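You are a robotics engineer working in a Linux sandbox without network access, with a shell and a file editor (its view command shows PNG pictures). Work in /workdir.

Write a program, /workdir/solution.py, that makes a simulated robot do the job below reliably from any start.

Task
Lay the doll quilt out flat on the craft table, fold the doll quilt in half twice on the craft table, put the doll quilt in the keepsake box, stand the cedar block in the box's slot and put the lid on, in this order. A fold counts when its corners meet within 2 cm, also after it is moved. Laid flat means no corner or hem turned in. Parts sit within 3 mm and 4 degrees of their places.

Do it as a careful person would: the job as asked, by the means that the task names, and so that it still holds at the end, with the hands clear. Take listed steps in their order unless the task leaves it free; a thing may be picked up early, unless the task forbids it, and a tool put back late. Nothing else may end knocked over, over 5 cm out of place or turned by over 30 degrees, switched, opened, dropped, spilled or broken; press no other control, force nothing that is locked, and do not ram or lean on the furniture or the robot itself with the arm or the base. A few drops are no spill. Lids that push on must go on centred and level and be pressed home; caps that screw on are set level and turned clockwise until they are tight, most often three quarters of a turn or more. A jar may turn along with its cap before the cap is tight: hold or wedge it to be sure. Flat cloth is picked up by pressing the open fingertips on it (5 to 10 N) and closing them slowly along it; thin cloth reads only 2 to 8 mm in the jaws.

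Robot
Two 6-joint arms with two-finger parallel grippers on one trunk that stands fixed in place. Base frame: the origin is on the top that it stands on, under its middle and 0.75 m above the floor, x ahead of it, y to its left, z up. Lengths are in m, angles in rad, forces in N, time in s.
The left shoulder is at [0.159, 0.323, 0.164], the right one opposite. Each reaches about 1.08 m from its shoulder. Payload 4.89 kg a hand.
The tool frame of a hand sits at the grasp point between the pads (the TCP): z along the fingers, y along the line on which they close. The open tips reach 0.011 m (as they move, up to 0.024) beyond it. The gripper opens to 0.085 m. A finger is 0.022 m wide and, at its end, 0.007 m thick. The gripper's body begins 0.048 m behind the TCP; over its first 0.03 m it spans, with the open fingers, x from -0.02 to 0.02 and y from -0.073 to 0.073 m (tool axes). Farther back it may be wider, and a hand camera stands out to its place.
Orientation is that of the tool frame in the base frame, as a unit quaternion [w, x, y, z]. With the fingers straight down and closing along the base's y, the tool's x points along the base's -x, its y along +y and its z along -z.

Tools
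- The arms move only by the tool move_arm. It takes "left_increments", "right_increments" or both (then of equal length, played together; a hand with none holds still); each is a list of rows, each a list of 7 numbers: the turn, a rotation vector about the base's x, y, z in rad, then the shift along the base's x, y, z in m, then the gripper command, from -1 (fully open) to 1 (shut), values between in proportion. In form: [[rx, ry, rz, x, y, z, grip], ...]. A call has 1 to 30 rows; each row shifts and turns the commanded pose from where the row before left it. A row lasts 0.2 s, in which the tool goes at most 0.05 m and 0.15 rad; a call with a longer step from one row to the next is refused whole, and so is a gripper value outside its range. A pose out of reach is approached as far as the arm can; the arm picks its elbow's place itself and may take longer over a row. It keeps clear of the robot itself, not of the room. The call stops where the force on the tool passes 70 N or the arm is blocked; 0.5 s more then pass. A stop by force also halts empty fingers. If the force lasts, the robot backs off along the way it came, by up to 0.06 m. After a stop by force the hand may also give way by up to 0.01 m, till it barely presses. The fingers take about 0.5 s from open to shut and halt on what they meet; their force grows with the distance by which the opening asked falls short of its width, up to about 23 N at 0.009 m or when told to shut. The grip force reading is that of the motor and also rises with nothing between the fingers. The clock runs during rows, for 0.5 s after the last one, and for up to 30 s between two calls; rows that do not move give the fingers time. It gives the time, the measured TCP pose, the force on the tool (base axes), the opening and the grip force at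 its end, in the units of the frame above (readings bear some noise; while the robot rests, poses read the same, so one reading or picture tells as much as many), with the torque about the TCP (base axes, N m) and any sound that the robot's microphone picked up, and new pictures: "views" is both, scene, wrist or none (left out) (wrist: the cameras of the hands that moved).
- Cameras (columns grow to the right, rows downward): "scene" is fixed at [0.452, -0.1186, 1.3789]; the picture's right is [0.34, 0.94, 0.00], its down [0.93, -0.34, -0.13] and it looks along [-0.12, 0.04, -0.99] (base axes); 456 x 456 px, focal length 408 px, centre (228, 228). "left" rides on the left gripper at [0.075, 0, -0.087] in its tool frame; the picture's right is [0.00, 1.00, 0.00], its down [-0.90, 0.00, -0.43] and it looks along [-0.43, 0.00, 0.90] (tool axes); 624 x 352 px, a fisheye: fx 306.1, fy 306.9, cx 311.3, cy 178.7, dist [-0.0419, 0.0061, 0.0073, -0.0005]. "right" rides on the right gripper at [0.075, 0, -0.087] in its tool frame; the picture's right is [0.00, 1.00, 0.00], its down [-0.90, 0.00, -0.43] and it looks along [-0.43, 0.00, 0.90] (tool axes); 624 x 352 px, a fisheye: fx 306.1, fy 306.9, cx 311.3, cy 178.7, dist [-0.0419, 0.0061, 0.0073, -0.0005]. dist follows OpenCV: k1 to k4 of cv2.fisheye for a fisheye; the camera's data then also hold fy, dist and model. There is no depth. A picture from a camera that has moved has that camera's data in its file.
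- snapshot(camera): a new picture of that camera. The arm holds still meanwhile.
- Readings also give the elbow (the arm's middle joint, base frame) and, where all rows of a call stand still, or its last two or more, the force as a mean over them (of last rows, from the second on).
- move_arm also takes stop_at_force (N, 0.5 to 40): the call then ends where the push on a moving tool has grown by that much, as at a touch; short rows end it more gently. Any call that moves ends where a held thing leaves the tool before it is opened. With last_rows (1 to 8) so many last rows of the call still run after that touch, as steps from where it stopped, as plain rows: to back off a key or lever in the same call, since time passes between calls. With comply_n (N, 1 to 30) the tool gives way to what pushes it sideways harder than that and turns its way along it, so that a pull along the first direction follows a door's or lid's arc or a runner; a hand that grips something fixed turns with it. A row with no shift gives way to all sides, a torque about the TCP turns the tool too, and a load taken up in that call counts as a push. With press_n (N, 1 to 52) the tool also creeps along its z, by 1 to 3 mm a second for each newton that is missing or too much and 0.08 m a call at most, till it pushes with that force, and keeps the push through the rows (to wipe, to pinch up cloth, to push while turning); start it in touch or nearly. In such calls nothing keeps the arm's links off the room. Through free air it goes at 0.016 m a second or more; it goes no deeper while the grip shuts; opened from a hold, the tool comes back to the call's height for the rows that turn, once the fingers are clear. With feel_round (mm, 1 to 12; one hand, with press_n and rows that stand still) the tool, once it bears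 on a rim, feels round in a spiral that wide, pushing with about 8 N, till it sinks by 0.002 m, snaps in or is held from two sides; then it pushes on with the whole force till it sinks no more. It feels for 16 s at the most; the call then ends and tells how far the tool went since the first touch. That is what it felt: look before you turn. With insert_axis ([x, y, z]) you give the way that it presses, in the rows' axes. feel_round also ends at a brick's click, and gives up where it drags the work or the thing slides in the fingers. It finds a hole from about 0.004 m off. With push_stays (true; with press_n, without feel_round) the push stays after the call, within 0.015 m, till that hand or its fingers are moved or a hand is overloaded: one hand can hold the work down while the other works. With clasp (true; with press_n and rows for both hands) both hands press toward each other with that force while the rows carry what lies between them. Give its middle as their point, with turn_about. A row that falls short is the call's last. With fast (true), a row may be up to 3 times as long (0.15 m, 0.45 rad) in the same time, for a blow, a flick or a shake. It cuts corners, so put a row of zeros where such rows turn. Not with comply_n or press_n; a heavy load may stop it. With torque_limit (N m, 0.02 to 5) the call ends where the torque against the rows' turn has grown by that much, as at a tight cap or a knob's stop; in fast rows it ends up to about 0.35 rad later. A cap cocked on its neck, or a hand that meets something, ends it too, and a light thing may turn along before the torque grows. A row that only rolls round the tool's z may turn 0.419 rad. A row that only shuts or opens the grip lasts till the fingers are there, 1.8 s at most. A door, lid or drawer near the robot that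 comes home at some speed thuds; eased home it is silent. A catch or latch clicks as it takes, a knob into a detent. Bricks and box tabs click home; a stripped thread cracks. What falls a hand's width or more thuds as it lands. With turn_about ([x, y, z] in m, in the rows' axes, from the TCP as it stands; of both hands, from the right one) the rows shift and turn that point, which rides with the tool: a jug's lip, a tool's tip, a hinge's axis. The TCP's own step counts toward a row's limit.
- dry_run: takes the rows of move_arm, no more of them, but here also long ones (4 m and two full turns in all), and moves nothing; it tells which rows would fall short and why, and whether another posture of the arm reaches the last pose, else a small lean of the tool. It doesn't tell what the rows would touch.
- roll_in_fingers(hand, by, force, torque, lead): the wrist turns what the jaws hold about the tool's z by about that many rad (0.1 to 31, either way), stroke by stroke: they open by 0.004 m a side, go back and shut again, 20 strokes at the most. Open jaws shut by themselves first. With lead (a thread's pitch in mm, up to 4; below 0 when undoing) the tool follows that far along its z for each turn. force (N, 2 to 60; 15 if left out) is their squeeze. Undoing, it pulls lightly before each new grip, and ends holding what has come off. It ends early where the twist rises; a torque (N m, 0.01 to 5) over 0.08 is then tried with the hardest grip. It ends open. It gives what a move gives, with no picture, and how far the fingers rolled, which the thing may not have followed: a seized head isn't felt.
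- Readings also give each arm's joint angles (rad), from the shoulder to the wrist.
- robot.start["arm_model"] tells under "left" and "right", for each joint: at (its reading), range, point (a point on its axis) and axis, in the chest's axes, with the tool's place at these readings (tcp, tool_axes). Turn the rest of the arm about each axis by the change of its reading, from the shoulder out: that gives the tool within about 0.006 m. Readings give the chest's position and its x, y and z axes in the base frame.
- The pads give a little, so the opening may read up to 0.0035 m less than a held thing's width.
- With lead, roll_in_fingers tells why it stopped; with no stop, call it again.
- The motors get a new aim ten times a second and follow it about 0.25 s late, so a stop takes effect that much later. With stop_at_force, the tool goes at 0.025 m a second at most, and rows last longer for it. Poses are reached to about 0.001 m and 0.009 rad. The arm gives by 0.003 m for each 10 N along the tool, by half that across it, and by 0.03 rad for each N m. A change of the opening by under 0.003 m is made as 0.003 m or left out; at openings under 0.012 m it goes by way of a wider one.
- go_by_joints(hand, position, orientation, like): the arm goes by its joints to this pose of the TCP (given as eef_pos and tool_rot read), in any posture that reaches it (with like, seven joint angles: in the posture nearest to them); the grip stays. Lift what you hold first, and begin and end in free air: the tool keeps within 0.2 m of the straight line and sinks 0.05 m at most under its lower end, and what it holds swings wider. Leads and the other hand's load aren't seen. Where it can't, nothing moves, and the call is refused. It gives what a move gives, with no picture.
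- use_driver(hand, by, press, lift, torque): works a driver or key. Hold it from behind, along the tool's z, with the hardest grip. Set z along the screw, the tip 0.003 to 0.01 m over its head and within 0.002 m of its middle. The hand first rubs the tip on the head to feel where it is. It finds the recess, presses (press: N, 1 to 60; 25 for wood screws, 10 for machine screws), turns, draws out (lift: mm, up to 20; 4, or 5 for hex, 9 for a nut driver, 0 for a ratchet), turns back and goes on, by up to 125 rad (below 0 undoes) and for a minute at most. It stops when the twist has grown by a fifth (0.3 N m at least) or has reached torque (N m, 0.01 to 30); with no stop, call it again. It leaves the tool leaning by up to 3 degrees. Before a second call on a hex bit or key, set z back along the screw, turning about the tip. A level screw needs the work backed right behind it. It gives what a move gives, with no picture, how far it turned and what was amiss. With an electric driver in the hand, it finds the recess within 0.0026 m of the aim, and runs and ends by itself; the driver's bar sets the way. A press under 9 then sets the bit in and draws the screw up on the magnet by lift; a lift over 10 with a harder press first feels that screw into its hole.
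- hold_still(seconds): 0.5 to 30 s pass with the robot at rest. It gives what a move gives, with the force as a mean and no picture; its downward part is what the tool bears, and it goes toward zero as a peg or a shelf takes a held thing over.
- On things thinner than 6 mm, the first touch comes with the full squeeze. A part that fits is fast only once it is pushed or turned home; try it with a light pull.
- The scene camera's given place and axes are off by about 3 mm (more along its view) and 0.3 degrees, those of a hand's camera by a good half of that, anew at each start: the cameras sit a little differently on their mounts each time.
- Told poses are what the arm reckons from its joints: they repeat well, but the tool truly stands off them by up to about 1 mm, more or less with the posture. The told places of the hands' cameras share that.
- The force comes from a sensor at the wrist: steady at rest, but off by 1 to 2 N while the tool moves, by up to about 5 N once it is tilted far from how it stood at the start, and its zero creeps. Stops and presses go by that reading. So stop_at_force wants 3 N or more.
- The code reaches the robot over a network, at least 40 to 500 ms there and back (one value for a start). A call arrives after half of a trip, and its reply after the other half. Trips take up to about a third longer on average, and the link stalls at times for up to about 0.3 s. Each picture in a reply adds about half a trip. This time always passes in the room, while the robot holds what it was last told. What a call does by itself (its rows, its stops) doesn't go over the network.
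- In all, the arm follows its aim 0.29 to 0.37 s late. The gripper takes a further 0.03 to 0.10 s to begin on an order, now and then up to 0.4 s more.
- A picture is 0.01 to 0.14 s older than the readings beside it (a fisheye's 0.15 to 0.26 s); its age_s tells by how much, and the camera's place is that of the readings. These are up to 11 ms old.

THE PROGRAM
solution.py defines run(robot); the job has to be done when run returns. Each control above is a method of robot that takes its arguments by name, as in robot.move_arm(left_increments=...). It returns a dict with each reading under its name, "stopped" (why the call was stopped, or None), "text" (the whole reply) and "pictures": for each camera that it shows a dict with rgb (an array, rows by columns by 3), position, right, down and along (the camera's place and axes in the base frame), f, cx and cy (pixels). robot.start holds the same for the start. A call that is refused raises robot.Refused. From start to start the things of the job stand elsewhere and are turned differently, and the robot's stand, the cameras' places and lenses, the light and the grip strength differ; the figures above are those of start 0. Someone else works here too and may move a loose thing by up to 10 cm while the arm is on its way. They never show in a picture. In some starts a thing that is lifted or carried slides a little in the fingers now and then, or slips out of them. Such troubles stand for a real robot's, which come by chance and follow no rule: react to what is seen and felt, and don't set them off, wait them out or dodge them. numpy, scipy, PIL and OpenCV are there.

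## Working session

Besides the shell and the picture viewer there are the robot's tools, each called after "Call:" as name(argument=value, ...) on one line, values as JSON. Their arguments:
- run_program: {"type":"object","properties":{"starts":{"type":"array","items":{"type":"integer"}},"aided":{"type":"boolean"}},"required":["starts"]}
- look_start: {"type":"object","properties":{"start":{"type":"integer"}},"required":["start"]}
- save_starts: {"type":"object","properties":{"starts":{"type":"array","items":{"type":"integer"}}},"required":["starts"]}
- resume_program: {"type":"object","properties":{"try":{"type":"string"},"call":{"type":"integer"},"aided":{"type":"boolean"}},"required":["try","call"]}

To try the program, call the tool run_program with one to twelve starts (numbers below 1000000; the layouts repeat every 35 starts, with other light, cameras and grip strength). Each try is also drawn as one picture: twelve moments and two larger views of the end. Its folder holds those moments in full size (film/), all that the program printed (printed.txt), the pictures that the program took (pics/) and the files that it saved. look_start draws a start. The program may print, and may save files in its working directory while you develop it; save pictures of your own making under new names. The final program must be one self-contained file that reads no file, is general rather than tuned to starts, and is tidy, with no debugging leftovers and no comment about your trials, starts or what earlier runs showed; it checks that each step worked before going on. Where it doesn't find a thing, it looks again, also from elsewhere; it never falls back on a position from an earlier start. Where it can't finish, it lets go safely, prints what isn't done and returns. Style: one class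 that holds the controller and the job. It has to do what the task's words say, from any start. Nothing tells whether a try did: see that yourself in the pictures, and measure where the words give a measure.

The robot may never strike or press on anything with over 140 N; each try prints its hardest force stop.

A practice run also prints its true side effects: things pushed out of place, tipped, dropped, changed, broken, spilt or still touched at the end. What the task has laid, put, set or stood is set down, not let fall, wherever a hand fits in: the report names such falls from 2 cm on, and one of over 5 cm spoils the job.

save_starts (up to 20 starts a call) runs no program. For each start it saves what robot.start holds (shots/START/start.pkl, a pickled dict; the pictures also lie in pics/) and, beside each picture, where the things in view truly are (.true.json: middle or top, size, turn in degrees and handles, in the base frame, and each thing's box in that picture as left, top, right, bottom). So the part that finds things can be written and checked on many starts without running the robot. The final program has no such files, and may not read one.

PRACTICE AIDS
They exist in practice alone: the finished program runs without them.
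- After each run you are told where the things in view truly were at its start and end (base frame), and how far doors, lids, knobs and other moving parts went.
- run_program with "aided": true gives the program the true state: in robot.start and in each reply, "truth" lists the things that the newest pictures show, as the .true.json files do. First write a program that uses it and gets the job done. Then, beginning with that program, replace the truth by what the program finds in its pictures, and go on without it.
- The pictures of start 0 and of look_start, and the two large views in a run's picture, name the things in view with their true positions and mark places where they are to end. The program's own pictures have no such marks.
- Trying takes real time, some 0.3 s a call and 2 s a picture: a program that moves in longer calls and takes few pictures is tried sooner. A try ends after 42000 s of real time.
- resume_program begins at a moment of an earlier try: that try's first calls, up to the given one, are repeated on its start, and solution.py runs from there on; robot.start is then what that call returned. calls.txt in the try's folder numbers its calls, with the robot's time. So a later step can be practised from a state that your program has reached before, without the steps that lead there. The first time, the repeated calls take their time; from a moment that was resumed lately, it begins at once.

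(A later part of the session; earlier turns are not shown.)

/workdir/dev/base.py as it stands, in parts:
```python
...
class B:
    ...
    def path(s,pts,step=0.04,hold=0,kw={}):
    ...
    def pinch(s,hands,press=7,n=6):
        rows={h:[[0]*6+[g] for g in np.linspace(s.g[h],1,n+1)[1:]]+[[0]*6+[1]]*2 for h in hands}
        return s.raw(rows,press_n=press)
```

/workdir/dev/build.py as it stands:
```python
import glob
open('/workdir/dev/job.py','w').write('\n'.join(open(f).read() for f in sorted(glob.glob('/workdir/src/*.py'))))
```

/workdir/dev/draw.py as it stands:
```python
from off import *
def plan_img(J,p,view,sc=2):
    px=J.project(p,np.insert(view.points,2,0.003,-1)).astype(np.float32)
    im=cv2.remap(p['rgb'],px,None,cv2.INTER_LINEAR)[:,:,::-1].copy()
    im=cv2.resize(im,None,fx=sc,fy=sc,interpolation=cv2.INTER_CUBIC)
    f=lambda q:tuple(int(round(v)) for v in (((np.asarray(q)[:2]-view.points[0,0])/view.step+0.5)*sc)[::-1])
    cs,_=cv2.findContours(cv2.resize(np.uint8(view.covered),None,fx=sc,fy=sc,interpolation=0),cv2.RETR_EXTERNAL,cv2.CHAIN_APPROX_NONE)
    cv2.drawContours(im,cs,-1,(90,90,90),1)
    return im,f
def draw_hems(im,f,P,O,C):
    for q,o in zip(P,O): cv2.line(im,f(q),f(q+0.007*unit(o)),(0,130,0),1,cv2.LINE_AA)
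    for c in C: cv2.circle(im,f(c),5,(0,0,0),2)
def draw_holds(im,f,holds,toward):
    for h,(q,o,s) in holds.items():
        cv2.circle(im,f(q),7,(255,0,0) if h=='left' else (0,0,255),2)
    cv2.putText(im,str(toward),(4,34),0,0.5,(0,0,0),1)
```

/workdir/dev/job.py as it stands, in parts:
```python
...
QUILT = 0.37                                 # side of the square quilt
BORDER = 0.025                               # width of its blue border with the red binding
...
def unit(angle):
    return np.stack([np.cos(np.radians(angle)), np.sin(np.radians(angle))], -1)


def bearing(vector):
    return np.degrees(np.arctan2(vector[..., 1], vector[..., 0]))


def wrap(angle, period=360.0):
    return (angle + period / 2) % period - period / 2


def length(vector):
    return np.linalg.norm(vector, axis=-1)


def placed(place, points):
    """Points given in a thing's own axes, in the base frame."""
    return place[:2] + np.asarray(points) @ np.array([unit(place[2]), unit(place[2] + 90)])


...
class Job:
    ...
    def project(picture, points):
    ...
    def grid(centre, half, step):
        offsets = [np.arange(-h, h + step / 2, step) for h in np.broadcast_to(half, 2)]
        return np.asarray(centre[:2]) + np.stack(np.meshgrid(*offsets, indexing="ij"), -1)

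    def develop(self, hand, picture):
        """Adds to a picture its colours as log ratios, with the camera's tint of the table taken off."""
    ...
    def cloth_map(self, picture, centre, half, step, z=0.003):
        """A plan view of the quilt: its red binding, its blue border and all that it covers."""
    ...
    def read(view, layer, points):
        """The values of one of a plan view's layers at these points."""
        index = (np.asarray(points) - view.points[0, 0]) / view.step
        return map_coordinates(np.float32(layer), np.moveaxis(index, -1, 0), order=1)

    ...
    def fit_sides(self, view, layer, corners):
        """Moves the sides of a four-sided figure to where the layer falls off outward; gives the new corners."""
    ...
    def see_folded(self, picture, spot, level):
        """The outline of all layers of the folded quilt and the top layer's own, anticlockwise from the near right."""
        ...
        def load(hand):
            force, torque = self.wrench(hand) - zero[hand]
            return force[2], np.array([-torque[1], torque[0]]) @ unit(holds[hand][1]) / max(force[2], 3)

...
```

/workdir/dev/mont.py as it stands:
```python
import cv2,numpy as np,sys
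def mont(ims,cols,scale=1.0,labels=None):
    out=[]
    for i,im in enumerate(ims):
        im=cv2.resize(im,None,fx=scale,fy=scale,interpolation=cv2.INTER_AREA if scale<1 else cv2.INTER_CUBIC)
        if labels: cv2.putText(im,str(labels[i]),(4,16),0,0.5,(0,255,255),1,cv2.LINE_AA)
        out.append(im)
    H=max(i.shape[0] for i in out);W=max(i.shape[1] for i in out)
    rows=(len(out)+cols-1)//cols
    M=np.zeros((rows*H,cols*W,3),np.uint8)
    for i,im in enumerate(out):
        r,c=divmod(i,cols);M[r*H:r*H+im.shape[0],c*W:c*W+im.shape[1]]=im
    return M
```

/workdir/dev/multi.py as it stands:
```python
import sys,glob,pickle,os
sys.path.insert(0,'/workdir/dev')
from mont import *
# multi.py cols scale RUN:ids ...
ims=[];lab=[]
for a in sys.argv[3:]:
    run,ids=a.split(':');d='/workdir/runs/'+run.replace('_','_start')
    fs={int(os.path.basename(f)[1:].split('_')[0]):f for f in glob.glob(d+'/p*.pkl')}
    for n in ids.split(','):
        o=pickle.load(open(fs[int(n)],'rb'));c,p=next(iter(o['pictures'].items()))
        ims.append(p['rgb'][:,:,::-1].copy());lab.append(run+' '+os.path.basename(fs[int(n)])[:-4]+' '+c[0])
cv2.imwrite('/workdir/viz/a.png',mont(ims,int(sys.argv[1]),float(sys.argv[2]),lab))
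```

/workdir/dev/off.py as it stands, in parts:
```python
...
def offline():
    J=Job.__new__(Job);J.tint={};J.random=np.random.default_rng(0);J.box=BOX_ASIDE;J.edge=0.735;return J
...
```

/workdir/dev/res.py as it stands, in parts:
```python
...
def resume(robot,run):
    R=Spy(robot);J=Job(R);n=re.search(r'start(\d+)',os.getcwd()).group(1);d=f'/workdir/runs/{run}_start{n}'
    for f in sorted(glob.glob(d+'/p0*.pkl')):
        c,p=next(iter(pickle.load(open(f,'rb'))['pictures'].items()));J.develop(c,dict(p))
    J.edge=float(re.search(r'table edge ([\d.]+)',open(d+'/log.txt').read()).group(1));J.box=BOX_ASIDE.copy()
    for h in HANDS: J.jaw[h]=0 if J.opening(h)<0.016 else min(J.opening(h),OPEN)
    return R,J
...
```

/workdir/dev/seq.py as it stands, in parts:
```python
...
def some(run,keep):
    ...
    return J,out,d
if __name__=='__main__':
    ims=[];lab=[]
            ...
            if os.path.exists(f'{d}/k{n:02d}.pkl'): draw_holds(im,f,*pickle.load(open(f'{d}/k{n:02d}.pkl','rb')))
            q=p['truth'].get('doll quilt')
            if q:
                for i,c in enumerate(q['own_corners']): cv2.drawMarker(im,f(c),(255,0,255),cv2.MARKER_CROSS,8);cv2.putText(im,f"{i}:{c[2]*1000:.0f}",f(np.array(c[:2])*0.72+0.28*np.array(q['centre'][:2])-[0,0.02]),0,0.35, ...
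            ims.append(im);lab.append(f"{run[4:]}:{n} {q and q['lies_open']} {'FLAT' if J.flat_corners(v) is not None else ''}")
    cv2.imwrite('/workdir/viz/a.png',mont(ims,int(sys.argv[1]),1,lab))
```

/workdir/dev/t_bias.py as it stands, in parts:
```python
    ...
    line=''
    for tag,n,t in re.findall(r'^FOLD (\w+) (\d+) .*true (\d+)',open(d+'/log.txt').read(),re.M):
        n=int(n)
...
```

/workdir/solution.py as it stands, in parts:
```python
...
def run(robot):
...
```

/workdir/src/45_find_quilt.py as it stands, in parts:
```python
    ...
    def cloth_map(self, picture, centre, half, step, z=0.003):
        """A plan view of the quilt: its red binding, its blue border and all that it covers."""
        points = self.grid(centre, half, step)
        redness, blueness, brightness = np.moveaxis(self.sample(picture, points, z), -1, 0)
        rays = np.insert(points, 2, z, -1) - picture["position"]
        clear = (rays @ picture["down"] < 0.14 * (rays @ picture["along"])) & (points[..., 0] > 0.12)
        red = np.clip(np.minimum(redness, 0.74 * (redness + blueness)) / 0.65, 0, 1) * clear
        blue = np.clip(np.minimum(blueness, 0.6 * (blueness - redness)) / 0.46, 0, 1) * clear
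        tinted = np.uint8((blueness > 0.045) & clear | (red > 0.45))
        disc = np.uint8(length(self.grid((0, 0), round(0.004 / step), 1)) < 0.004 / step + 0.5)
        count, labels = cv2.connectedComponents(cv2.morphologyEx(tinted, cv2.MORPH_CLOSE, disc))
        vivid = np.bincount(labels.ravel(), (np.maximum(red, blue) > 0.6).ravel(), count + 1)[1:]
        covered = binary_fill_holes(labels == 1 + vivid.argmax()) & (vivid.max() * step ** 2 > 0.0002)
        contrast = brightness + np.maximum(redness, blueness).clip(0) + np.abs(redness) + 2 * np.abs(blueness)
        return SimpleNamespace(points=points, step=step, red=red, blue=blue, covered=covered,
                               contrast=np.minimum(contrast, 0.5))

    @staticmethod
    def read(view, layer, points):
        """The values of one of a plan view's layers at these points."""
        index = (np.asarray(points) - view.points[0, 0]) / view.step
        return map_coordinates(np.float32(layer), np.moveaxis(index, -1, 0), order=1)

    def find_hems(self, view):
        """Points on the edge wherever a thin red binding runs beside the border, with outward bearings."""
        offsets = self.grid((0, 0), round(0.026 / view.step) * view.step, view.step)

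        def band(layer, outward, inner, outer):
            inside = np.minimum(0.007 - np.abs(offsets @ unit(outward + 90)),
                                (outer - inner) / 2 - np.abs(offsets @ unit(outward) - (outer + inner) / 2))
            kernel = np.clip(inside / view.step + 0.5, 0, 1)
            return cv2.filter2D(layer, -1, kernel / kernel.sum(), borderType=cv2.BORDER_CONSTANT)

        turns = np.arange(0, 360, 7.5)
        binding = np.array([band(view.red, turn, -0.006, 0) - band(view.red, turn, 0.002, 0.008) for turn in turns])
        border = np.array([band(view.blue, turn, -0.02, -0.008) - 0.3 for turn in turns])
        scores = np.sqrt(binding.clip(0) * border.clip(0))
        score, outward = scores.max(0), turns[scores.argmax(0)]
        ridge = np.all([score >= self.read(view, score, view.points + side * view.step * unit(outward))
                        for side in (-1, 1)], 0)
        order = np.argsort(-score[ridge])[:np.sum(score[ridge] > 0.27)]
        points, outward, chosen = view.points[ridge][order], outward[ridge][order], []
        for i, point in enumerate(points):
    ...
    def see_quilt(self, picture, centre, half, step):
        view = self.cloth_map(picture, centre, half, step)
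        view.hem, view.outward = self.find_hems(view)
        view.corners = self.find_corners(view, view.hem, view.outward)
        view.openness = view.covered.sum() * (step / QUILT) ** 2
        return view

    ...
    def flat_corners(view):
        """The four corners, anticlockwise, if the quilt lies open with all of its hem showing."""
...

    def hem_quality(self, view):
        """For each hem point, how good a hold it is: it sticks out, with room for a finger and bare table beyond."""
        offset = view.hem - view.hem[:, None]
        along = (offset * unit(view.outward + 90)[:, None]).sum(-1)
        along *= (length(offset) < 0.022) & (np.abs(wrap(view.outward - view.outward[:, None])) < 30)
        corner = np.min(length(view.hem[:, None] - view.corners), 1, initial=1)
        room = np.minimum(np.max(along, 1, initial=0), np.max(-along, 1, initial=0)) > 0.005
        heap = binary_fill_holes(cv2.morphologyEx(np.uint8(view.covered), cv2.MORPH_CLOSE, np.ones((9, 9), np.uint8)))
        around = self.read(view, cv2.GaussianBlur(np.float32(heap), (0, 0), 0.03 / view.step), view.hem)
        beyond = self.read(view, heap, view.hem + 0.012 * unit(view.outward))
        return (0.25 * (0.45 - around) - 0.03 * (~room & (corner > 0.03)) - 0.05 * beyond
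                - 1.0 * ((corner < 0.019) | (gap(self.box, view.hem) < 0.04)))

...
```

```bash
cd /workdir && cat > dev/t_shear.py <<'E'
from seq import *
import re
fmt=lambda a:' '.join(','.join(str(int(round(x))) for x in r) for r in a)
rows=[]
for d in sorted(sum((glob.glob(f'/workdir/runs/{r}_start*') for r in sys.argv[1:]),[])):
    F=[(a,int(b),int(c)) for a,b,c in re.findall(r'^FOLD (\w+) (\d+) .*true (\d+)',open(d+'/log.txt').read(),re.M)]
    ns={n for _,n,_ in F};run=os.path.basename(d).replace('start','')
    J,P,_=some(run,lambda n,f:n in ns or 'field' in f and n+2 in ns or n+3 in ns and 'field' in f);first=True
    q=lambda n:np.array(P[n]['truth']['doll quilt']['own_corners'])*1000
    for tag,n,t in F:
        if tag=='half':
            c=q(n-2);m=c[:,:2]-c[:,:2].mean(0);order=[(m@w).argmax() for w in((-1,1),(1,1),(1,-1),(-1,-1))]
            k=c[order][::-1,:2]/1000;mid=k.mean(0)
            f=np.mean([J.fit_sides(v,-v.blue,mid+(k-mid)*0.865) for v in (J.cloth_map(P[i],mid,0.28,0.001) for i in(n-3,n-2))],0)[::-1]*1000
            row=dict(name=f"{run[1:]}:{n}",odd=order[0]%2,first=first,shear=length(f[0]-f[2])-length(f[1]-f[3]),z=c[order,2]);rows.append(row);first=False
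        c=q(n)[order];row[tag]=t,(np.array([c[1]-c[0],c[2]-c[3]]) if tag=='half' else c[1:]-c[0])
for odd in (0,1):
    R=[r for r in rows if r['odd']==odd];print('odd',odd)
    print(' shear/near/far',' '.join(f"{r['shear']:.0f}/{r['half'][1][0,0]:.0f}/{r['half'][1][1,0]:.0f}" for r in R))
    for tag in('half','quarter','boxed'):
        L=[r[tag][1] for r in R if tag in r and r[tag][0]<26]
        print(' ',tag,'first',[r[tag][0] for r in R if tag in r and r['first']],'later',[r[tag][0] for r in R if tag in r and not r['first']],'mean',fmt(np.mean(L,0)),'sd',fmt(np.std(L,0)))
E
cd dev && python t_shear.py 092 098 099
```

```text
odd 0
 shear/near/far -0/0/-4 1/14/11 2/-2/-2 7/2/4 -2/5/5 12/3/4 12/7/11 -3/1/-5 -1/0/-3 10/20/18 2/5/-3 4/10/-3 -1/7/-1 -1/-3/-8 4/8/-1 -3/9/-3 3/10/2 7/9/6 6/13/7 4/30/34 1/14/6 2/2/-1 11/3/5 3/5/-2
  half first [6, 14, 10, 8, 13, 9, 9, 26, 10, 19, 9, 10, 20, 5, 9] later [7, 6, 26, 11, 10, 16, 43, 20, 8] mean 5,3,3 1,4,1 sd 5,3,6 5,4,2
  quarter first [13, 15, 18, 131, 12, 16, 14, 20, 21, 19, 20, 33, 12] later [17, 29, 17, 19, 14, 25, 19, 18] mean 2,4,4 -2,-3,7 8,4,10 sd 4,3,5 6,5,4 7,5,4
  boxed first [13, 12, 22, 12, 19, 19, 125, 147] later [17, 20, 21, 128] mean -8,-4,2 -13,-7,3 -7,-5,8 sd 2,2,3 5,6,2 4,6,4
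odd 1
 shear/near/far 0/-5/-6 1/-1/-6 0/-12/-7 -10/-6/-7 -4/-1/-8 -0/-4/-12 -1/-4/-10 -6/-5/-15 -2/-3/-7 -4/-9/-11 6/-1/-6 5/-29/-3 -0/-3/0 1/-6/-2 -6/-6/-8 -1/-4/-5 -5/-5/-1 -5/-5/-14 -4/-6/-5 -4/-5/-14 -2/-5/-7 -0/2/-4 -7/-7/-3 -9/-2/-5 -7/-1/-14 -2/-18/-11 -5/-5/-6 -7/-4/-12
  half first [7, 10, 10, 14, 19, 9, 11, 8, 44, 7, 11, 10, 8, 19, 10, 5] later [12, 30, 12, 11, 40, 18, 8, 5, 25, 29, 38, 19] mean -4,4,2 -8,3,4 sd 2,3,3 4,3,6
  quarter first [14, 17, 16, 16, 9, 11, 50, 15, 11, 14, 9, 19, 10] later [11, 32, 10, 41, 22, 11, 13, 18, 30, 39, 12] mean -5,4,2 -4,-1,4 0,6,8 sd 3,3,2 6,5,2 5,4,5
  boxed first [78, 17, 13, 16, 9, 11, 15, 14, 11, 9, 11, 17, 9] later [11, 29, 14, 25, 16, 16, 13, 128, 16, 14] mean -5,2,2 -9,-1,4 -4,5,7 sd 3,2,1 4,5,2 5,4,4
```

```bash
cd /workdir && for s in 62 68; do echo $s; grep -E '^laid|^smoothed|^FAILED' runs/099_start$s/log.txt | awk '/^laid/{gsub(/[(,]/,"",$4);printf " %s:%d/%s",$2,$4*100,$7} /^smoothed/{printf "s%s",$7} /^FAILED/{print ""}'; done; python dev/seq.py 8 0.85 099_62:160-215 099_68:110-150
```

```text
62
 8:39/1 12:28/0 16:27/1 20:28/2 23:28/0 25:28/1 29:83/1 32:99/3s4
 67:35/1 71:60/0 75:53/0 78:74/1 84:82/0 89:94/1 92:90/3s3 97:96/3 100:99/3 103:99/3s3 108:99/3s4
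 143:28/3 145:38/2 148:47/0 150:41/0 154:40/1 157:62/1 160:67/1 163:75/0 166:95/2 169:94/3s2 173:97/1 176:97/3s3 180:98/3s4 184:99/1 187:96/1 190:96/1
 196:96/2 199:96/1 203:95/3s2 208:97/2 212:98/2 216:94/2 219:97/2 222:98/2 225:98/1 228:99/3s3 232:98/3s3 236:93/3s3 240:97/3s2 245:98/1 248:98/1 251:98/2
 260:97/2 265:94/0 268:99/1 271:98/1 274:98/2 277:99/1 281:59/1 286:98/1 290:92/2s2 297:96/2 300:98/2 304:98/1 307:98/2 311:75/0 314:95/1 317:72/0
 323:77/1 326:93/2s2 332:97/2 335:98/2s2 339:99/2 342:92/1 346:89/1 349:97/1 352:98/2 355:100/2 358:99/2 362:98/2 366:81/2 369:85/3 374:33/1 377:71/1
 383:98/1 386:96/1 389:100/1 392:97/1 395:100/1 398:95/1 401:98/2 404:100/2 407:100/2 410:99/2 414:97/2 417:99/1 420:98/3 423:97/2s3 429:97/1 432:98/2s3
 439:99/1 443:54/3 448:78/1 451:98/2 454:98/2s3 460:94/2s3 465:99/3s3 469:98/3 475:93/3s3 480:94/2 484:95/1 487:76/1 490:98/3 493:99/3s3 498:98/3s3 503:98/3
68
 10:37/1 13:39/3 17:35/3 19:42/1 24:59/2 27:93/2s3 32:97/3s4
 52:52/3 56:78/1 59:97/2s3 64:100/3s3 68:100/3s4
 88:47/1 91:67/2 95:97/2s3 102:98/3 106:97/2s3 110:100/3 113:90/3s3 117:97/2 120:93/1 124:97/4s3 129:98/3 132:99/3s3 136:100/3s3 141:99/3s3 146:99/3s3 150:99/3s3
 159:98/3s4
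 167:50/2 168:38/1 170:45/0 173:97/2s4
 193:26/1 194:44/6 197:59/3 201:78/0 204:97/2 207:100/3s3 211:100/3s3 216:96/3s3 220:97/2 223:73/0 227:96/3s2 232:99/3s3 237:85/3 240:80/1 243:97/2 246:98/2
 252:99/2 256:95/2 260:95/3s3 266:96/3 269:97/2 272:39/1 276:70/1 279:82/1 282:97/1 287:98/2 291:97/3s3 298:93/2s2 302:77/2 306:70/0 310:71/0 315:79/3
 321:94/1 324:97/3 328:90/1 331:95/2 334:98/2 337:98/2 340:85/3s3 344:98/2 347:100/3s3 352:84/0 356:74/0 359:71/0 363:72/1 366:73/1 369:97/2 372:95/2
```

View /workdir/viz/a.png

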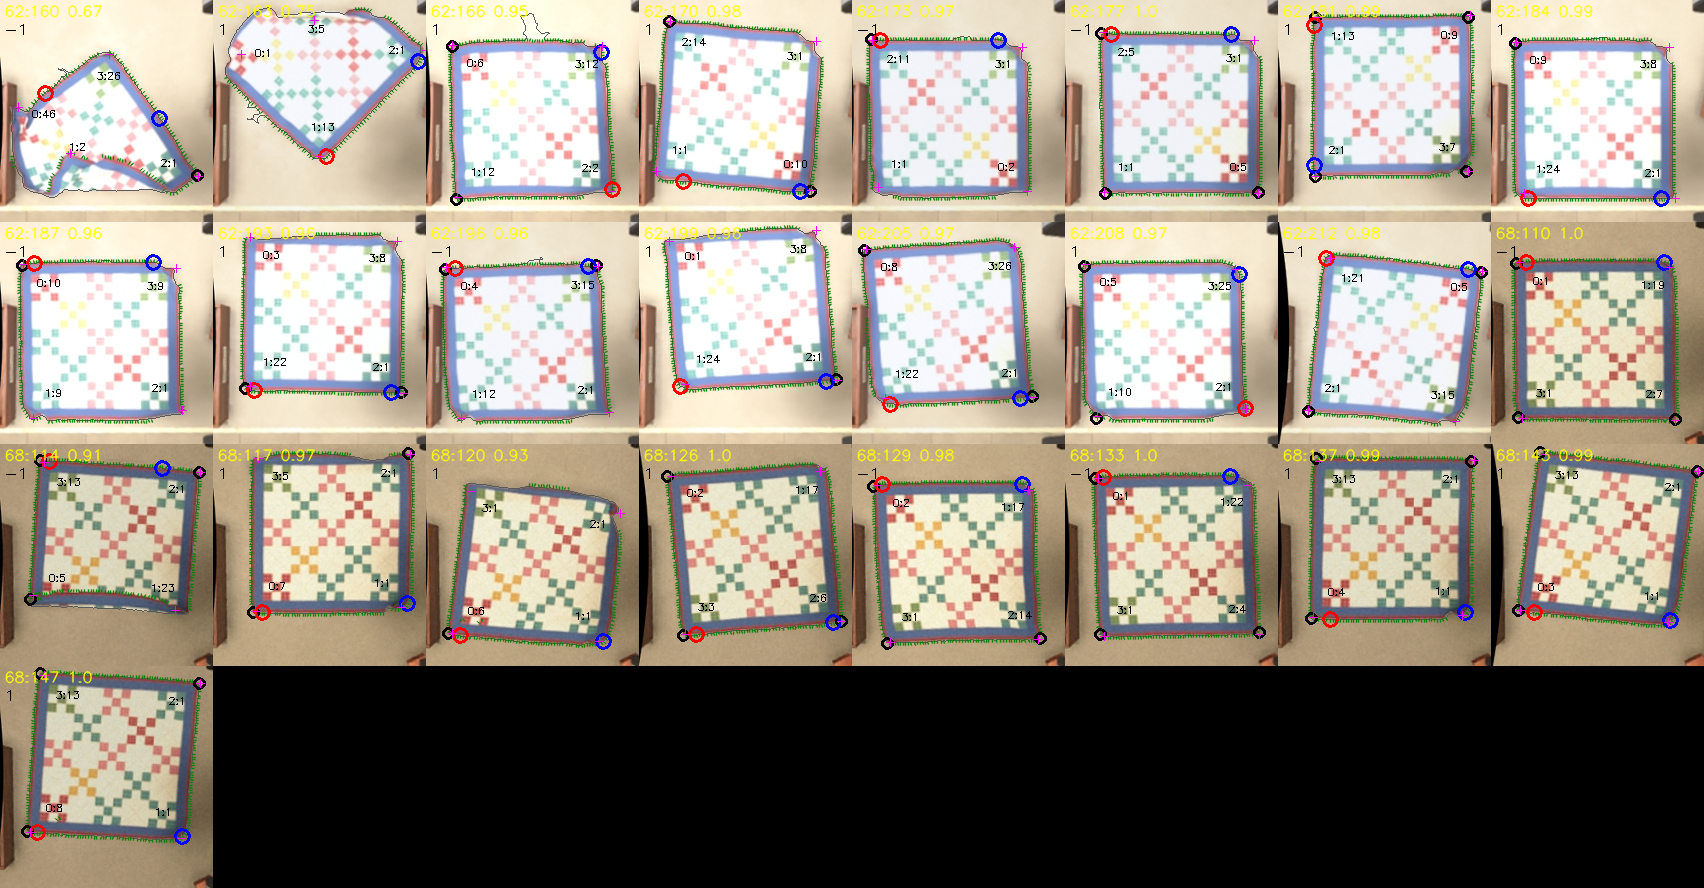

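```bash
cd /workdir && grep -A8 'FOLD half 17' runs/099_start69/log.txt | cut -c1-220; grep -A14 'FOLD half 74' runs/099_start58/log.txt | cut -c1-160;  grep -A22 'FOLD boxed 159' runs/099_start65/log.txt | cut -c1-160; rm viz/a.png; python dev/multi.py 3 0.85 099_69:18,19 099_68:50,86 099_65:47,159,173 099_91:20,21
```

```text
FOLD half 17 301.6 true 5 excess [9. 4.] bare 9 whole 0.90 tip 8 corners [[253, 112, 1], [628, 108, 3], [251, 114, 3], [623, 110, 4]]
  edge {'right': [-1.7, 2.7, 8.5, 5.9]}
  pinched {'right': 0.0032}
  far corner [0.628 0.112] [0.642 0.098] 89.74975072636195
    raised 19 tips [628, 112, 104] [594, -26, 85] w 0.0704 0.0029 f [-0.3  0.1  1.3] [ 0.7 -1.   0.7] corners [641, 98, 4] [636, 72, 3] [270, 90, 3] [271, 89, 1]
FAILED 19 336.0 the quilt's end is not in the fingers
  top pinched {'left': 0.0019}
  spread 0.12
laid 21 399.6 (0.31, 0.041) corners 1 open 0.31 toward -1
FOLD half 74 1120.4 true 11 excess [16.  4.] bare 6 whole 0.93 tip 8 corners [[254, 109, 1], [250, 115, 5], [629, 106, 8], [624, 111, 16]]
  edge {'right': [-3.1, 2.5, 8.9, 3.4]}
  pinched {'right': 0.0043}
  edge {'right': [-3.1, 3.0, 9.7, 10.4]}
   stopped 74 half stopped in row 3 (right hand): the held thing left the tool; the commanded pose is now the measured one
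  pinched {'right': 0.0}
  edge {'right': [-3.2, 2.5, 8.9, 12.4]}
  pinched {'right': 0.0}
FAILED 74 1175.4 the crease did not stay in the fingers
  top pinched {'left': 0.0024}
  spread 0.12
laid 76 1231.0 (0.46, 0.032) corners 1 open 0.33 toward -1
  edge {'left': [-3.1, 2.4, 10.2, 5.5], 'right': [-2.9, 2.4, 8.5, 8.4]}
  pinched {'left': 0.0031, 'right': 0.0024}
  spread 0.2916
FOLD boxed 159 2177.8 true 16 excess [ 7. 13.] bare 8 whole 0.92 tip 7 corners [[0, 0, 7], [2, -2, 9], [-7, 1, 11], [0, 8, 21]]
slotted -0.019001186825335026 -0.19028357323259115 [ 0.011 -0.354]
block [0.628 0.393 0.024] [ 0.004 -0.01   1.   ] [ 0.3 -1.  -1.3  2.2]
touch 0.016900000000000005
felt -0.0003999999999999976
FAILED 173 2333.0 the cedar block did not go into the slot
slotted -0.017927206121385098 -0.2974950075149536 [-0.103 -0.456]
block [0.461 0.082 0.024] [-0.002  0.     1.   ] [ 0.3 -1.3 -1.3  0.6]
touch 0.016700000000000007
felt -0.0002999999999999947
FAILED 184 2463.5 the cedar block did not go into the slot
slotted -0.015440138056874275 -0.12576406449079514 [ 0.072 -0.292]
block [0.461 0.08  0.024] [-0.005  0.003  1.   ] [ 0.3 -1.4 -1.   0.2]
touch -0.0001999999999999988
slotted 0.3030184730887413 0.05809461325407028 [-0.061 -0.429]
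knob [ 465.8   -237.2    100.417] [-0.5 -0.1  1. ]
END 2703.8 ('keepsake box', [0.467, -0.237, 0.032], -70.0, 0) ('cedar block', [0.581, -0.194, 0.028], -70.0, 0) ('keepsake box lid', [0.467, -0.237, 0.079], 110
```

View /workdir/viz/a.png

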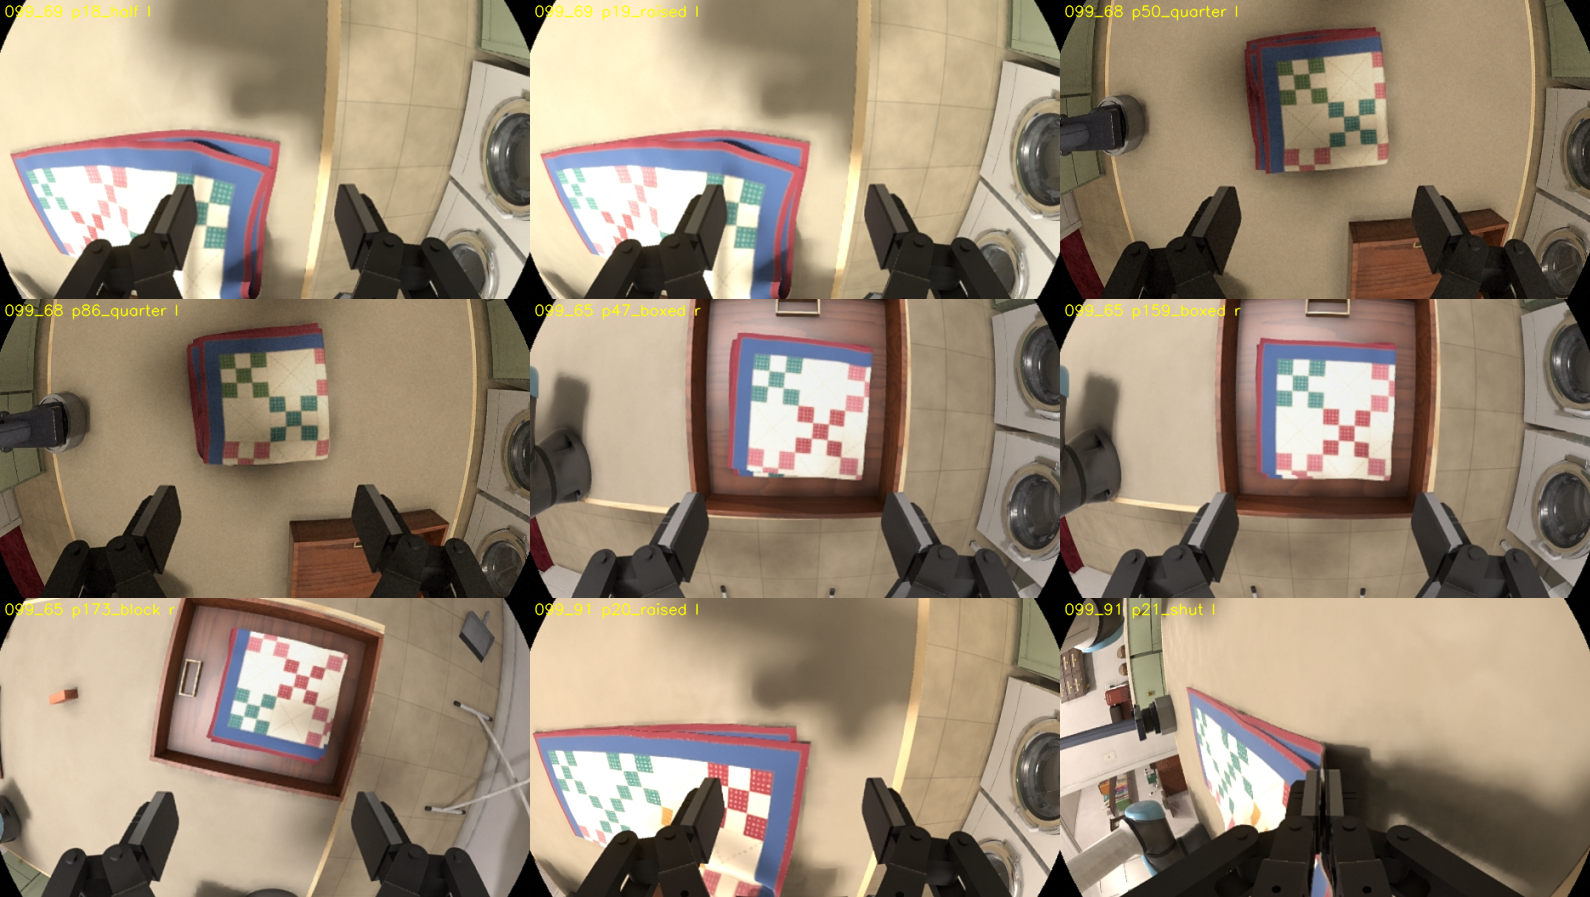

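```bash
cd /workdir && cat > dev/t_raise.py <<'E'
import sys,glob,pickle,os,re
import numpy as np
def q(d,n):
    o=pickle.load(open(glob.glob(f'{d}/p{n:02d}_*.pkl')[0],'rb'))
    return next((np.array(t['own_corners'])*1000 for t in o.get('truth') or [] if t['name']=='doll quilt' and 'own_corners' in t),None)
fmt=lambda a:' '.join(','.join(str(int(round(x))) for x in r[:2]) for r in a)
out=[]
for d in sorted(sum((glob.glob(f'/workdir/runs/{r}_start*') for r in sys.argv[1:]),[])):
    s=open(d+'/log.txt').read()
    for m in re.finditer(r"^FOLD half (\d+) .*true (\d+).*\n  edge \{'right': \[(.*)\]\}\n  pinched \{'right': ([\d.]+)\}\n.*\n    raised (\d+) .* w [\d.]+ ([\d.]+)",s,re.M):
        n=int(m[1]);c=q(d,n-2);k=c[:,:2]-c[:,:2].mean(0);order=[(k@w).argmax() for w in((-1,1),(1,1),(1,-1),(-1,-1))]
        a,b=q(d,n)[order],q(d,int(m[5]))[order];e=b-a
        sh=q(d,int(m[5])+1) if glob.glob(f'{d}/p{int(m[5])+1:02d}_shut.pkl') else None
        out.append((round(e[2,1]-e[3,1]),f"{d.split('start')[1]}:{n} {'eo'[order[0]%2]} [{m[3].replace(', ',' ')}] w{float(m[4])*1e3:.1f}>{float(m[6])*1e3:.1f} L1 {fmt(e[:1])} L3,4 {fmt(e[2:])}"+('' if sh is None else f" shut {fmt([sh[order][2]-sh[order][3]])}")))
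for k,l in sorted(out): print(k,l)
E
python dev/t_raise.py 092 098 099
```

```text
-45 47:22 e [-1.9 2.4 9.4 1.0] w4.0>2.5 L1 11,-9 L3,4 12,-50 13,-5 shut -44,-72
-28 69:17 o [-1.7 2.7 8.5 5.9] w3.2>2.9 L1 18,-23 L3,4 13,-38 13,-10
-10 4:54 e [-2.5 2.7 10.1 10.8] w3.2>3.2 L1 7,-5 L3,4 9,-13 8,-3 shut 9,-12
-3 61:22 e [-2.4 2.9 9.5 11.5] w2.4>2.4 L1 12,-10 L3,4 16,-5 12,-2 shut 7,-9
-3 65:134 o [-1.6 2.7 8.3 9.6] w3.2>2.8 L1 2,-3 L3,4 1,-4 0,-1 shut -1,-5
-3 8:23 o [-1.8 2.6 9.2 8.7] w2.8>2.8 L1 2,-3 L3,4 3,-5 2,-2 shut -1,-2
-2 3:75 o [-1.7 2.6 10.0 11.0] w2.3>2.3 L1 3,-3 L3,4 3,-4 2,-2 shut 2,-2
-2 49:19 o [-3.1 2.3 9.8 7.1] w2.3>2.3 L1 1,-1 L3,4 3,-3 2,-1 shut 1,-4
-2 50:39 o [-2.9 2.7 8.9 8.3] w2.4>2.4 L1 2,-2 L3,4 4,-7 3,-5 shut 0,-7
-2 58:133 o [-2.8 2.7 9.3 11.8] w2.4>2.4 L1 2,-3 L3,4 4,-5 3,-3 shut -13,-17
-2 5:17 o [-2.5 2.3 9.3 11.9] w2.7>2.7 L1 2,-3 L3,4 3,-7 2,-5 shut 1,-6
-2 65:86 o [-2.4 2.7 8.7 -2.3] w3.2>2.8 L1 3,-4 L3,4 6,-7 4,-5 shut 2,-3
-2 68:73 e [-2.5 3.0 9.6 12.4] w2.9>2.9 L1 1,-2 L3,4 2,-2 1,0 shut 10,-2
-1 46:38 o [-3.8 2.6 11.8 1.8] w2.9>2.9 L1 3,-3 L3,4 3,-5 2,-4 shut -2,-11
-1 4:25 e [-3.1 2.0 9.5 9.5] w2.4>2.4 L1 1,-2 L3,4 0,0 0,1 shut 6,1
-1 52:42 e [-1.5 3.0 9.1 7.8] w2.4>2.4 L1 0,-3 L3,4 1,0 0,1 shut 3,-2
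-1 53:19 o [-2.0 2.6 8.7 8.9] w2.5>2.5 L1 2,-2 L3,4 3,-4 3,-3 shut 6,-5
-1 57:65 e [-3.0 2.8 9.1 12.1] w3.3>2.4 L1 2,-3 L3,4 3,-2 2,-1 shut 3,-3
-1 64:20 o [-2.2 2.9 9.5 12.7] w2.5>2.5 L1 1,-3 L3,4 2,0 1,1 shut -1,-3
-1 65:22 o [-2.4 2.6 7.7 9.1] w2.4>2.4 L1 2,-2 L3,4 4,-3 2,-2 shut 3,-3
-1 95:282 o [-2.0 2.8 9.8 10.4] w2.4>2.4 L1 2,-2 L3,4 2,0 0,1 shut -3,-3
-1 9:21 o [-2.3 2.9 9.3 9.7] w3.2>2.8 L1 5,1 L3,4 8,-11 8,-10
-1 9:55 o [-2.2 3.2 9.9 4.1] w2.4>2.4 L1 2,-2 L3,4 2,-4 1,-3 shut -1,-5
0 1:51 e [-3.0 2.9 9.2 7.6] w3.3>2.7 L1 2,-2 L3,4 2,-1 1,-1 shut 3,0
0 3:21 o [-2.6 3.4 9.2 6.5] w2.3>2.3 L1 2,-2 L3,4 0,-1 0,-1 shut 1,-4
0 4:91 o [-2.8 3.0 9.2 10.6] w2.4>2.4 L1 3,-2 L3,4 3,-5 2,-5 shut 6,-8
0 54:26 o [-2.0 3.3 9.7 11.2] w2.3>2.3 L1 1,-2 L3,4 4,-4 3,-4 shut 7,-3
0 55:23 o [-2.5 2.7 9.5 13.4] w2.5>2.5 L1 1,-1 L3,4 1,-2 1,-2 shut 1,-4
0 57:23 e [-3.6 1.9 8.8 5.6] w2.4>2.4 L1 3,-2 L3,4 3,-3 2,-3 shut 2,-4
0 58:18 o [-3.5 2.5 9.4 -4.3] w2.4>2.4 L1 2,-2 L3,4 4,-5 3,-5 shut -1,-7
0 59:93 e [-3.0 2.6 8.7 7.0] w3.5>2.4 L1 3,-3 L3,4 1,0 1,0 shut -2,-4
0 62:37 e [-3.1 2.5 7.5 12.0] w2.9>2.9 L1 8,-10 L3,4 10,-3 9,-3 shut 1,-4
0 67:21 o [-2.5 2.7 8.9 10.1] w2.3>2.3 L1 2,-2 L3,4 3,-4 3,-4 shut 1,-5
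0 68:178 e [-2.7 2.5 9.7 6.3] w2.5>2.5 L1 5,-4 L3,4 6,-19 6,-19 shut 8,3
0 68:37 e [-3.2 2.3 10.7 6.5] w2.5>2.5 L1 0,-1 L3,4 5,-7 4,-7 shut 10,0
0 6:15 e [-2.9 2.4 10.1 9.7] w2.5>2.5 L1 1,-3 L3,4 3,-1 3,-1 shut 6,-2
0 95:14 e [-2.2 2.5 8.9 3.3] w2.7>2.4 L1 1,-1 L3,4 1,-1 1,-1 shut 2,-2
1 0:22 e [-2.5 2.4 8.7 1.1] w2.3>2.3 L1 1,-2 L3,4 2,-1 1,-2 shut 2,-2
1 48:24 e [-2.0 2.8 8.7 9.2] w3.6>2.8 L1 0,-2 L3,4 1,0 0,-1 shut 1,1
1 58:102 o [-3.3 2.3 9.0 2.5] w2.9>2.4 L1 6,-6 L3,4 4,-1 3,-2 shut 7,-1
1 59:21 e [-1.9 2.8 9.5 12.6] w2.4>2.4 L1 1,-2 L3,4 3,-1 3,-2 shut 2,0
1 62:113 e [-2.4 2.7 8.5 7.1] w2.3>2.3 L1 1,-2 L3,4 2,0 1,-1 shut 4,0
1 91:130 o [-2.7 2.5 9.8 3.8] w3.2>3.2 L1 5,-6 L3,4 4,-1 3,-2 shut 3,-5
1 91:45 e [-3.6 2.5 9.5 8.4] w2.7>2.4 L1 0,-1 L3,4 0,0 -1,-1 shut 10,0
1 91:77 o [-2.1 2.6 9.5 -0.1] w3.2>2.4 L1 3,-4 L3,4 5,-3 4,-4 shut -2,-5
3 69:52 o [-2.2 2.4 9.2 14.1] w2.9>2.9 L1 2,-3 L3,4 2,0 2,-3 shut -7,-21
```

```bash
cd /workdir && grep -A7 'FOLD half 18' runs/099_start91/log.txt | cut -c1-200; cat > dev/t_crease.py <<'E'
from seq import *
ims=[];lab=[]
for a in sys.argv[1:]:
    run,n=a.split(':');n=int(n);J,P,d=some(run,lambda k,f:k in(n-1,n))
    vs=[J.see_folded(P[k],FOLDED,0) for k in(n-1,n)];f=np.mean([J.fit_sides(v,v.contrast,v.outline) for v in vs],0)
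    across=bearing(f[2]-f[1]);ahead,aside=unit(across-90),unit(across);pinch=f[1]-0.022*ahead
    p=P[n];g=J.grid(pinch+[-0.015,0.02],0.06,0.0005);px=J.project(p,np.insert(g,2,0.005,-1)).astype(np.float32)
    im=cv2.remap(p['rgb'][...,::-1].copy(),px,None,cv2.INTER_CUBIC);F=lambda q:tuple(np.int32((q-g[0,0])/0.0005)[::-1].tolist())
    for a0,a1 in((-0.011,-0.004),(0.03,0.037)): cv2.rectangle(im,F(pinch+a0*aside-0.011*ahead),F(pinch+a1*aside+0.011*ahead),(255,0,0))
    ims.append(im);lab.append(f"{a[4:]} y{pinch[1]*1000:.0f}")
cv2.imwrite('/workdir/viz/a.png',mont(ims,6,1,lab))
E
cd dev; python t_crease.py 098_47:22 099_69:17 099_91:18 099_58:74 092_4:54 099_61:22 099_57:23 099_58:18 099_64:20 099_65:22 099_67:21 098_55:23
```

```text
FOLD half 18 331.5 true 5 excess [9. 2.] bare 13 whole 0.93 tip 6 corners [[625, 111, 1], [253, 111, 1], [624, 115, 3], [255, 112, 6]]
  edge {'right': [-3.4, 2.4, 9.3, 12.9]}
  pinched {'right': 0.0043}
  edge {'right': [-3.3, 2.7, 9.7, 12.4]}
  pinched {'right': 0.0024}
  far corner [0.627 0.115] [0.643 0.112] 91.46526065638588
    raised 20 tips [627, 115, 104] [597, -25, 83] w 0.0705 0.0024 f [0.  0.5 0.3] [-0.5  0.5  0.1] corners [642, 97, 6] [266, 108, 6] [260, 106, 1] [629, 111, 4]
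    shut 22 tips [605, 107, 15] [597, -25, 83] w 0.0024 0.0024 f [ 1.  -2.9 -1.3] [-0.5  1.1  0.2] corners [631, 106, 40] [267, 107, 6] [261, 105, 1] [615, 125, 26]
```

View /workdir/viz/a.png

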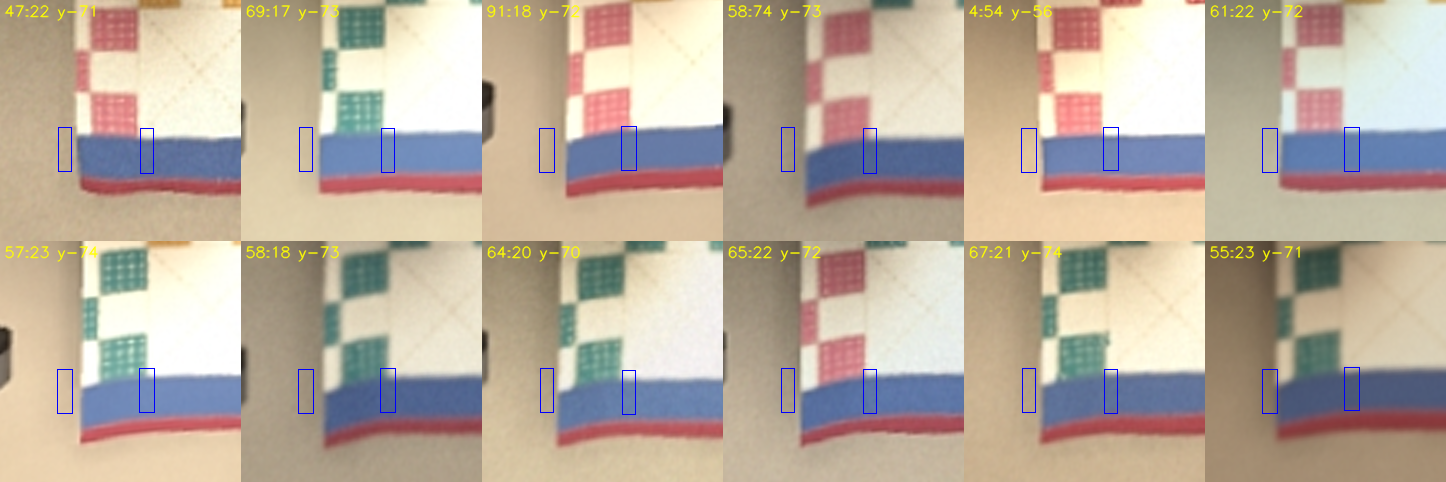

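```bash
cd /workdir && cat > dev/t_flare.py <<'E'
from seq import *
import re
out=[]
for d in sorted(sum((glob.glob(f'/workdir/runs/{r}_start*') for r in sys.argv[1:]),[])):
    s=open(d+'/log.txt').read()
    for m in re.finditer(r"'right': ([\d.]+)\}\n  spread ([\d.]+)\nFOLD half (\d+) .*\n  edge .*\n  pinched \{'right': ([\d.]+)\}",s,re.M):
        n=int(m[3]);J,P,_=some(os.path.basename(d).replace('start',''),lambda k,f:k in(n-1,n));fl=[]
        for k in(n-1,n):
            v=J.see_folded(P[k],FOLDED,0);f=J.fit_sides(v,v.contrast,v.outline);a=unit(bearing(f[2]-f[1])-90)
            pts=v.points[(v.red>0.5)&(length(v.points-f[1])<0.02)];fl.append(((pts-f[1])@a).max())
        out.append((round(np.mean(fl)*1000,1),float(m[4])*1000,round(float(m[2])*1000)))
print(' '.join(f"{a}:{b:.1f}/{c}" for a,b,c in sorted(out)))
E
cd dev; python t_flare.py 092 098 099
cat > t_flat.py <<'E'
from seq import *
cache='/workdir/dev/flatsets.pkl'
if not os.path.exists(cache):
    S=[]
    for d in sorted(sum((glob.glob(f'/workdir/runs/{r}_start*') for r in('092','098','099')),[])):
        run=os.path.basename(d).replace('start','');J,P,_=some(run,lambda n,f:'survey' in f and n<260);last=None
        for n,p in P.items():
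            q=p['truth'].get('doll quilt')
            if not q or q['lies_open']<0.75 or p['cam']!='left': continue
            if last==q['own_corners']: S.pop()
            last=q['own_corners'];S.append((f'{run}:{n}',{k:v for k,v in p.items() if k not in('colour','truth')},q,J.tint))
    pickle.dump(S,open(cache,'wb'))
def each():
    for name,p,q,tint in pickle.load(open(cache,'rb')):
        J=offline();J.tint=tint;p=J.develop('left',p);yield name,J,p,q
if __name__=='__main__': print(sum(1 for _ in each()))
E
python t_flat.py
```

```text
-2.4:3.2/350 -1.2:2.9/339 -0.8:2.4/339 -0.4:3.2/341 0.2:3.2/339 0.3:4.0/339 0.6:3.2/338 1.3:2.4/340 1.3:2.5/342 1.4:4.3/340 2.0:2.5/340 2.3:2.9/341 2.4:2.3/341 2.4:2.4/342 2.5:2.9/337 2.9:2.4/342 2.9:2.7/338 2.9:2.9/345 3.0:2.5/338 3.0:2.5/340 3.2:2.3/336 3.2:2.3/341 3.2:2.7/334 3.2:3.6/340 3.3:2.3/340 3.5:2.4/341 3.6:2.4/337 3.6:3.3/339 3.6:3.5/341 3.7:2.4/337 3.7:2.7/342 3.8:2.4/341 3.9:2.4/340 4.0:2.8/341 4.1:4.3/341 4.2:2.5/341 4.2:2.9/340 4.2:3.2/338 4.3:2.3/338 4.3:2.5/338 4.4:3.2/339 4.4:3.2/341 4.4:3.3/340 4.5:2.3/340 4.7:2.4/338 4.9:2.3/339 5.1:2.4/335 5.6:2.4/340
399
```

```bash
cd /workdir && python - <<'E'
def sub(f,a,b):
    s=open(f).read();assert s.count(a)==1,(f,a,s.count(a));open(f,'w').write(s.replace(a,b))
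f='src/45_find_quilt.py'
s=open(f).read();i=s.index('    @staticmethod\n    def flat_corners');j=s.index('    def hem_quality')
open('dev/old_flat.txt','w').write(s[i:j])
s=s[:i]+'''    @staticmethod
    def frame(points, margin=0.0):
        """The corners of the smallest rectangle round the points, anticlockwise from the near right."""
        middle, sides, yaw = cv2.minAreaRect(np.float32(points * 1000))
        corners = cv2.boxPoints((middle, np.add(sides, 2000 * margin), yaw)).astype(float) / 1000
        return corners[np.argsort(bearing(corners - corners.mean(0)))]

    def flat_field(self, view):
        """The corners of the field inside the border, if no corner or hem of the quilt is turned in."""
        if view.openness < 0.8 or len(view.hem) < 100:
            return None
        field = self.fit_sides(view, -view.blue, self.frame(view.hem, -BORDER))
        diagonals = unit(bearing(field - field.mean(0)))
        corners = field + BORDER * 2 ** 0.5 * diagonals
        binding = view.points[view.covered & (view.red > 0.35)]
        self.dev_short = [np.min(length(binding - c)) for c in corners], corners
        for start, end in zip(corners, np.roll(corners, -1, 0)):
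            hem = view.hem[np.abs(wrap(view.outward + 90 - bearing(end - start))) < 25]
            line = np.linspace(start, end, 32)[3:-3]
            if (abs(length(end - start) - QUILT) > 0.013 or length(binding - start).min() > 0.5
                    or np.min(length(line[:, None] - hem), 1, initial=1).max() > 0.013):
                return None
        return field

'''+s[j:]
open(f,'w').write(s)
E
python dev/build.py; cd dev; cat > t_flat2.py <<'E'
from t_flat import *
import textwrap
exec(textwrap.dedent(open('old_flat.txt').read()).replace('@staticmethod\n',''))
R=[]
for name,J,p,q in each():
    v=J.see_quilt(p,p['position'][:2],(0.33,0.25),0.002);J.dev_short=None
    new=J.flat_field(v) is not None;old=flat_corners(v) is not None
    c=np.array(q['own_corners']);r=dict(name=name,new=new,old=old,open=q['lies_open'],seen=v.openness,top=q['top_z'],hems=len(v.hem),frame=J.frame(v.hem),true=c,det=v.corners)
    if J.dev_short:
        s,k=J.dev_short;d=length(k[:,None]-c[:,:2]);r.update(short=np.array(s)*1000,disp=d.min(1)*1000,z=c[d.argmin(1),2]*1000,ideal=k)
    R.append(r)
pickle.dump(R,open('flatres.pkl','wb'))
E
python t_flat2.py; python - <<'E'
import pickle,numpy as np
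R=pickle.load(open('flatres.pkl','rb'))
print('old',sum(r['old'] for r in R),'new(no tip test)',sum(r['new'] for r in R),'old not new',[r['name'] for r in R if r['old'] and not r['new']])
A=np.array([x for r in R if r['new'] for x in zip(r['short'],r['disp'],r['z'],[r['old']]*4)])
for lo,hi in((0,4),(4,6),(6,8),(8,10),(10,12),(12,14),(14,17),(17,22),(22,99)):
    a=A[(A[:,0]>=lo)&(A[:,0]<hi)]
    if len(a): print(lo,hi,len(a),'old ok',int(a[:,3].sum()),'disp',np.percentile(a[:,1],[10,50,90,100]).round(),'n>18',(a[:,1]>18).sum())
E
```

```text
old 60 new(no tip test) 189 old not new []
0 4 257 old ok 103 disp [ 2.  4.  7. 12.] n>18 0
4 6 209 old ok 78 disp [ 2.  4.  8. 13.] n>18 0
6 8 104 old ok 38 disp [ 2.  6. 12. 15.] n>18 0
8 10 54 old ok 17 disp [ 5.  9. 13. 18.] n>18 0
10 12 17 old ok 2 disp [ 6. 11. 18. 23.] n>18 2
12 14 24 old ok 1 disp [ 9. 12. 18. 24.] n>18 3
14 17 27 old ok 1 disp [12. 15. 24. 25.] n>18 8
17 22 25 old ok 0 disp [16. 22. 29. 36.] n>18 21
22 99 39 old ok 0 disp [18. 30. 45. 57.] n>18 35
```

```bash
cd /workdir/dev && cat > t_flat3.py <<'E'
from t_flat import *
R={r['name']:r for r in pickle.load(open('flatres.pkl','rb'))};out=[]
for name,J,p,q in each():
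    r=R[name]
    if not r['new'] or not(8<r['short'].max()<15) or r['old'] and r['short'].max()<10: continue
    k=r['short'].argmax();c=r['ideal'][k];a=bearing(c-r['ideal'].mean(0))-45
    g=placed(np.array([*c,a]),J.grid((-0.03,-0.03),0.045,0.0007));px=J.project(p,np.insert(g,2,0.003,-1)).astype(np.float32)
    im=cv2.remap(p['rgb'][...,::-1].copy(),px,None,cv2.INTER_CUBIC);t=r['true'][length(r['true'][:,:2]-c).argmin()]
    for pt,col in((c,(0,0,0)),(t[:2],(0,255,0))): cv2.circle(im,np.unravel_index(length(g-pt).argmin(),g.shape[:2])[::-1],2,col,-1)
    out.append((r['short'].max(),im,f"{r['short'].max():.0f} d{r['disp'][k]:.0f} z{r['z'][k]:.0f} {'O'*r['old']}"))
out.sort(key=lambda o:o[0]);print(len(out),[sum(r['new'] and r['short'].max()<t for r in R.values()) for t in(8,9,10,11,12,13,14)])
cv2.imwrite('/workdir/viz/a.png',mont([o[1] for o in out],11,1,[o[2] for o in out]))
E
python t_flat3.py
```

```text
47 [np.int64(50), np.int64(62), np.int64(76), np.int64(80), np.int64(85), np.int64(96), np.int64(103)]
```

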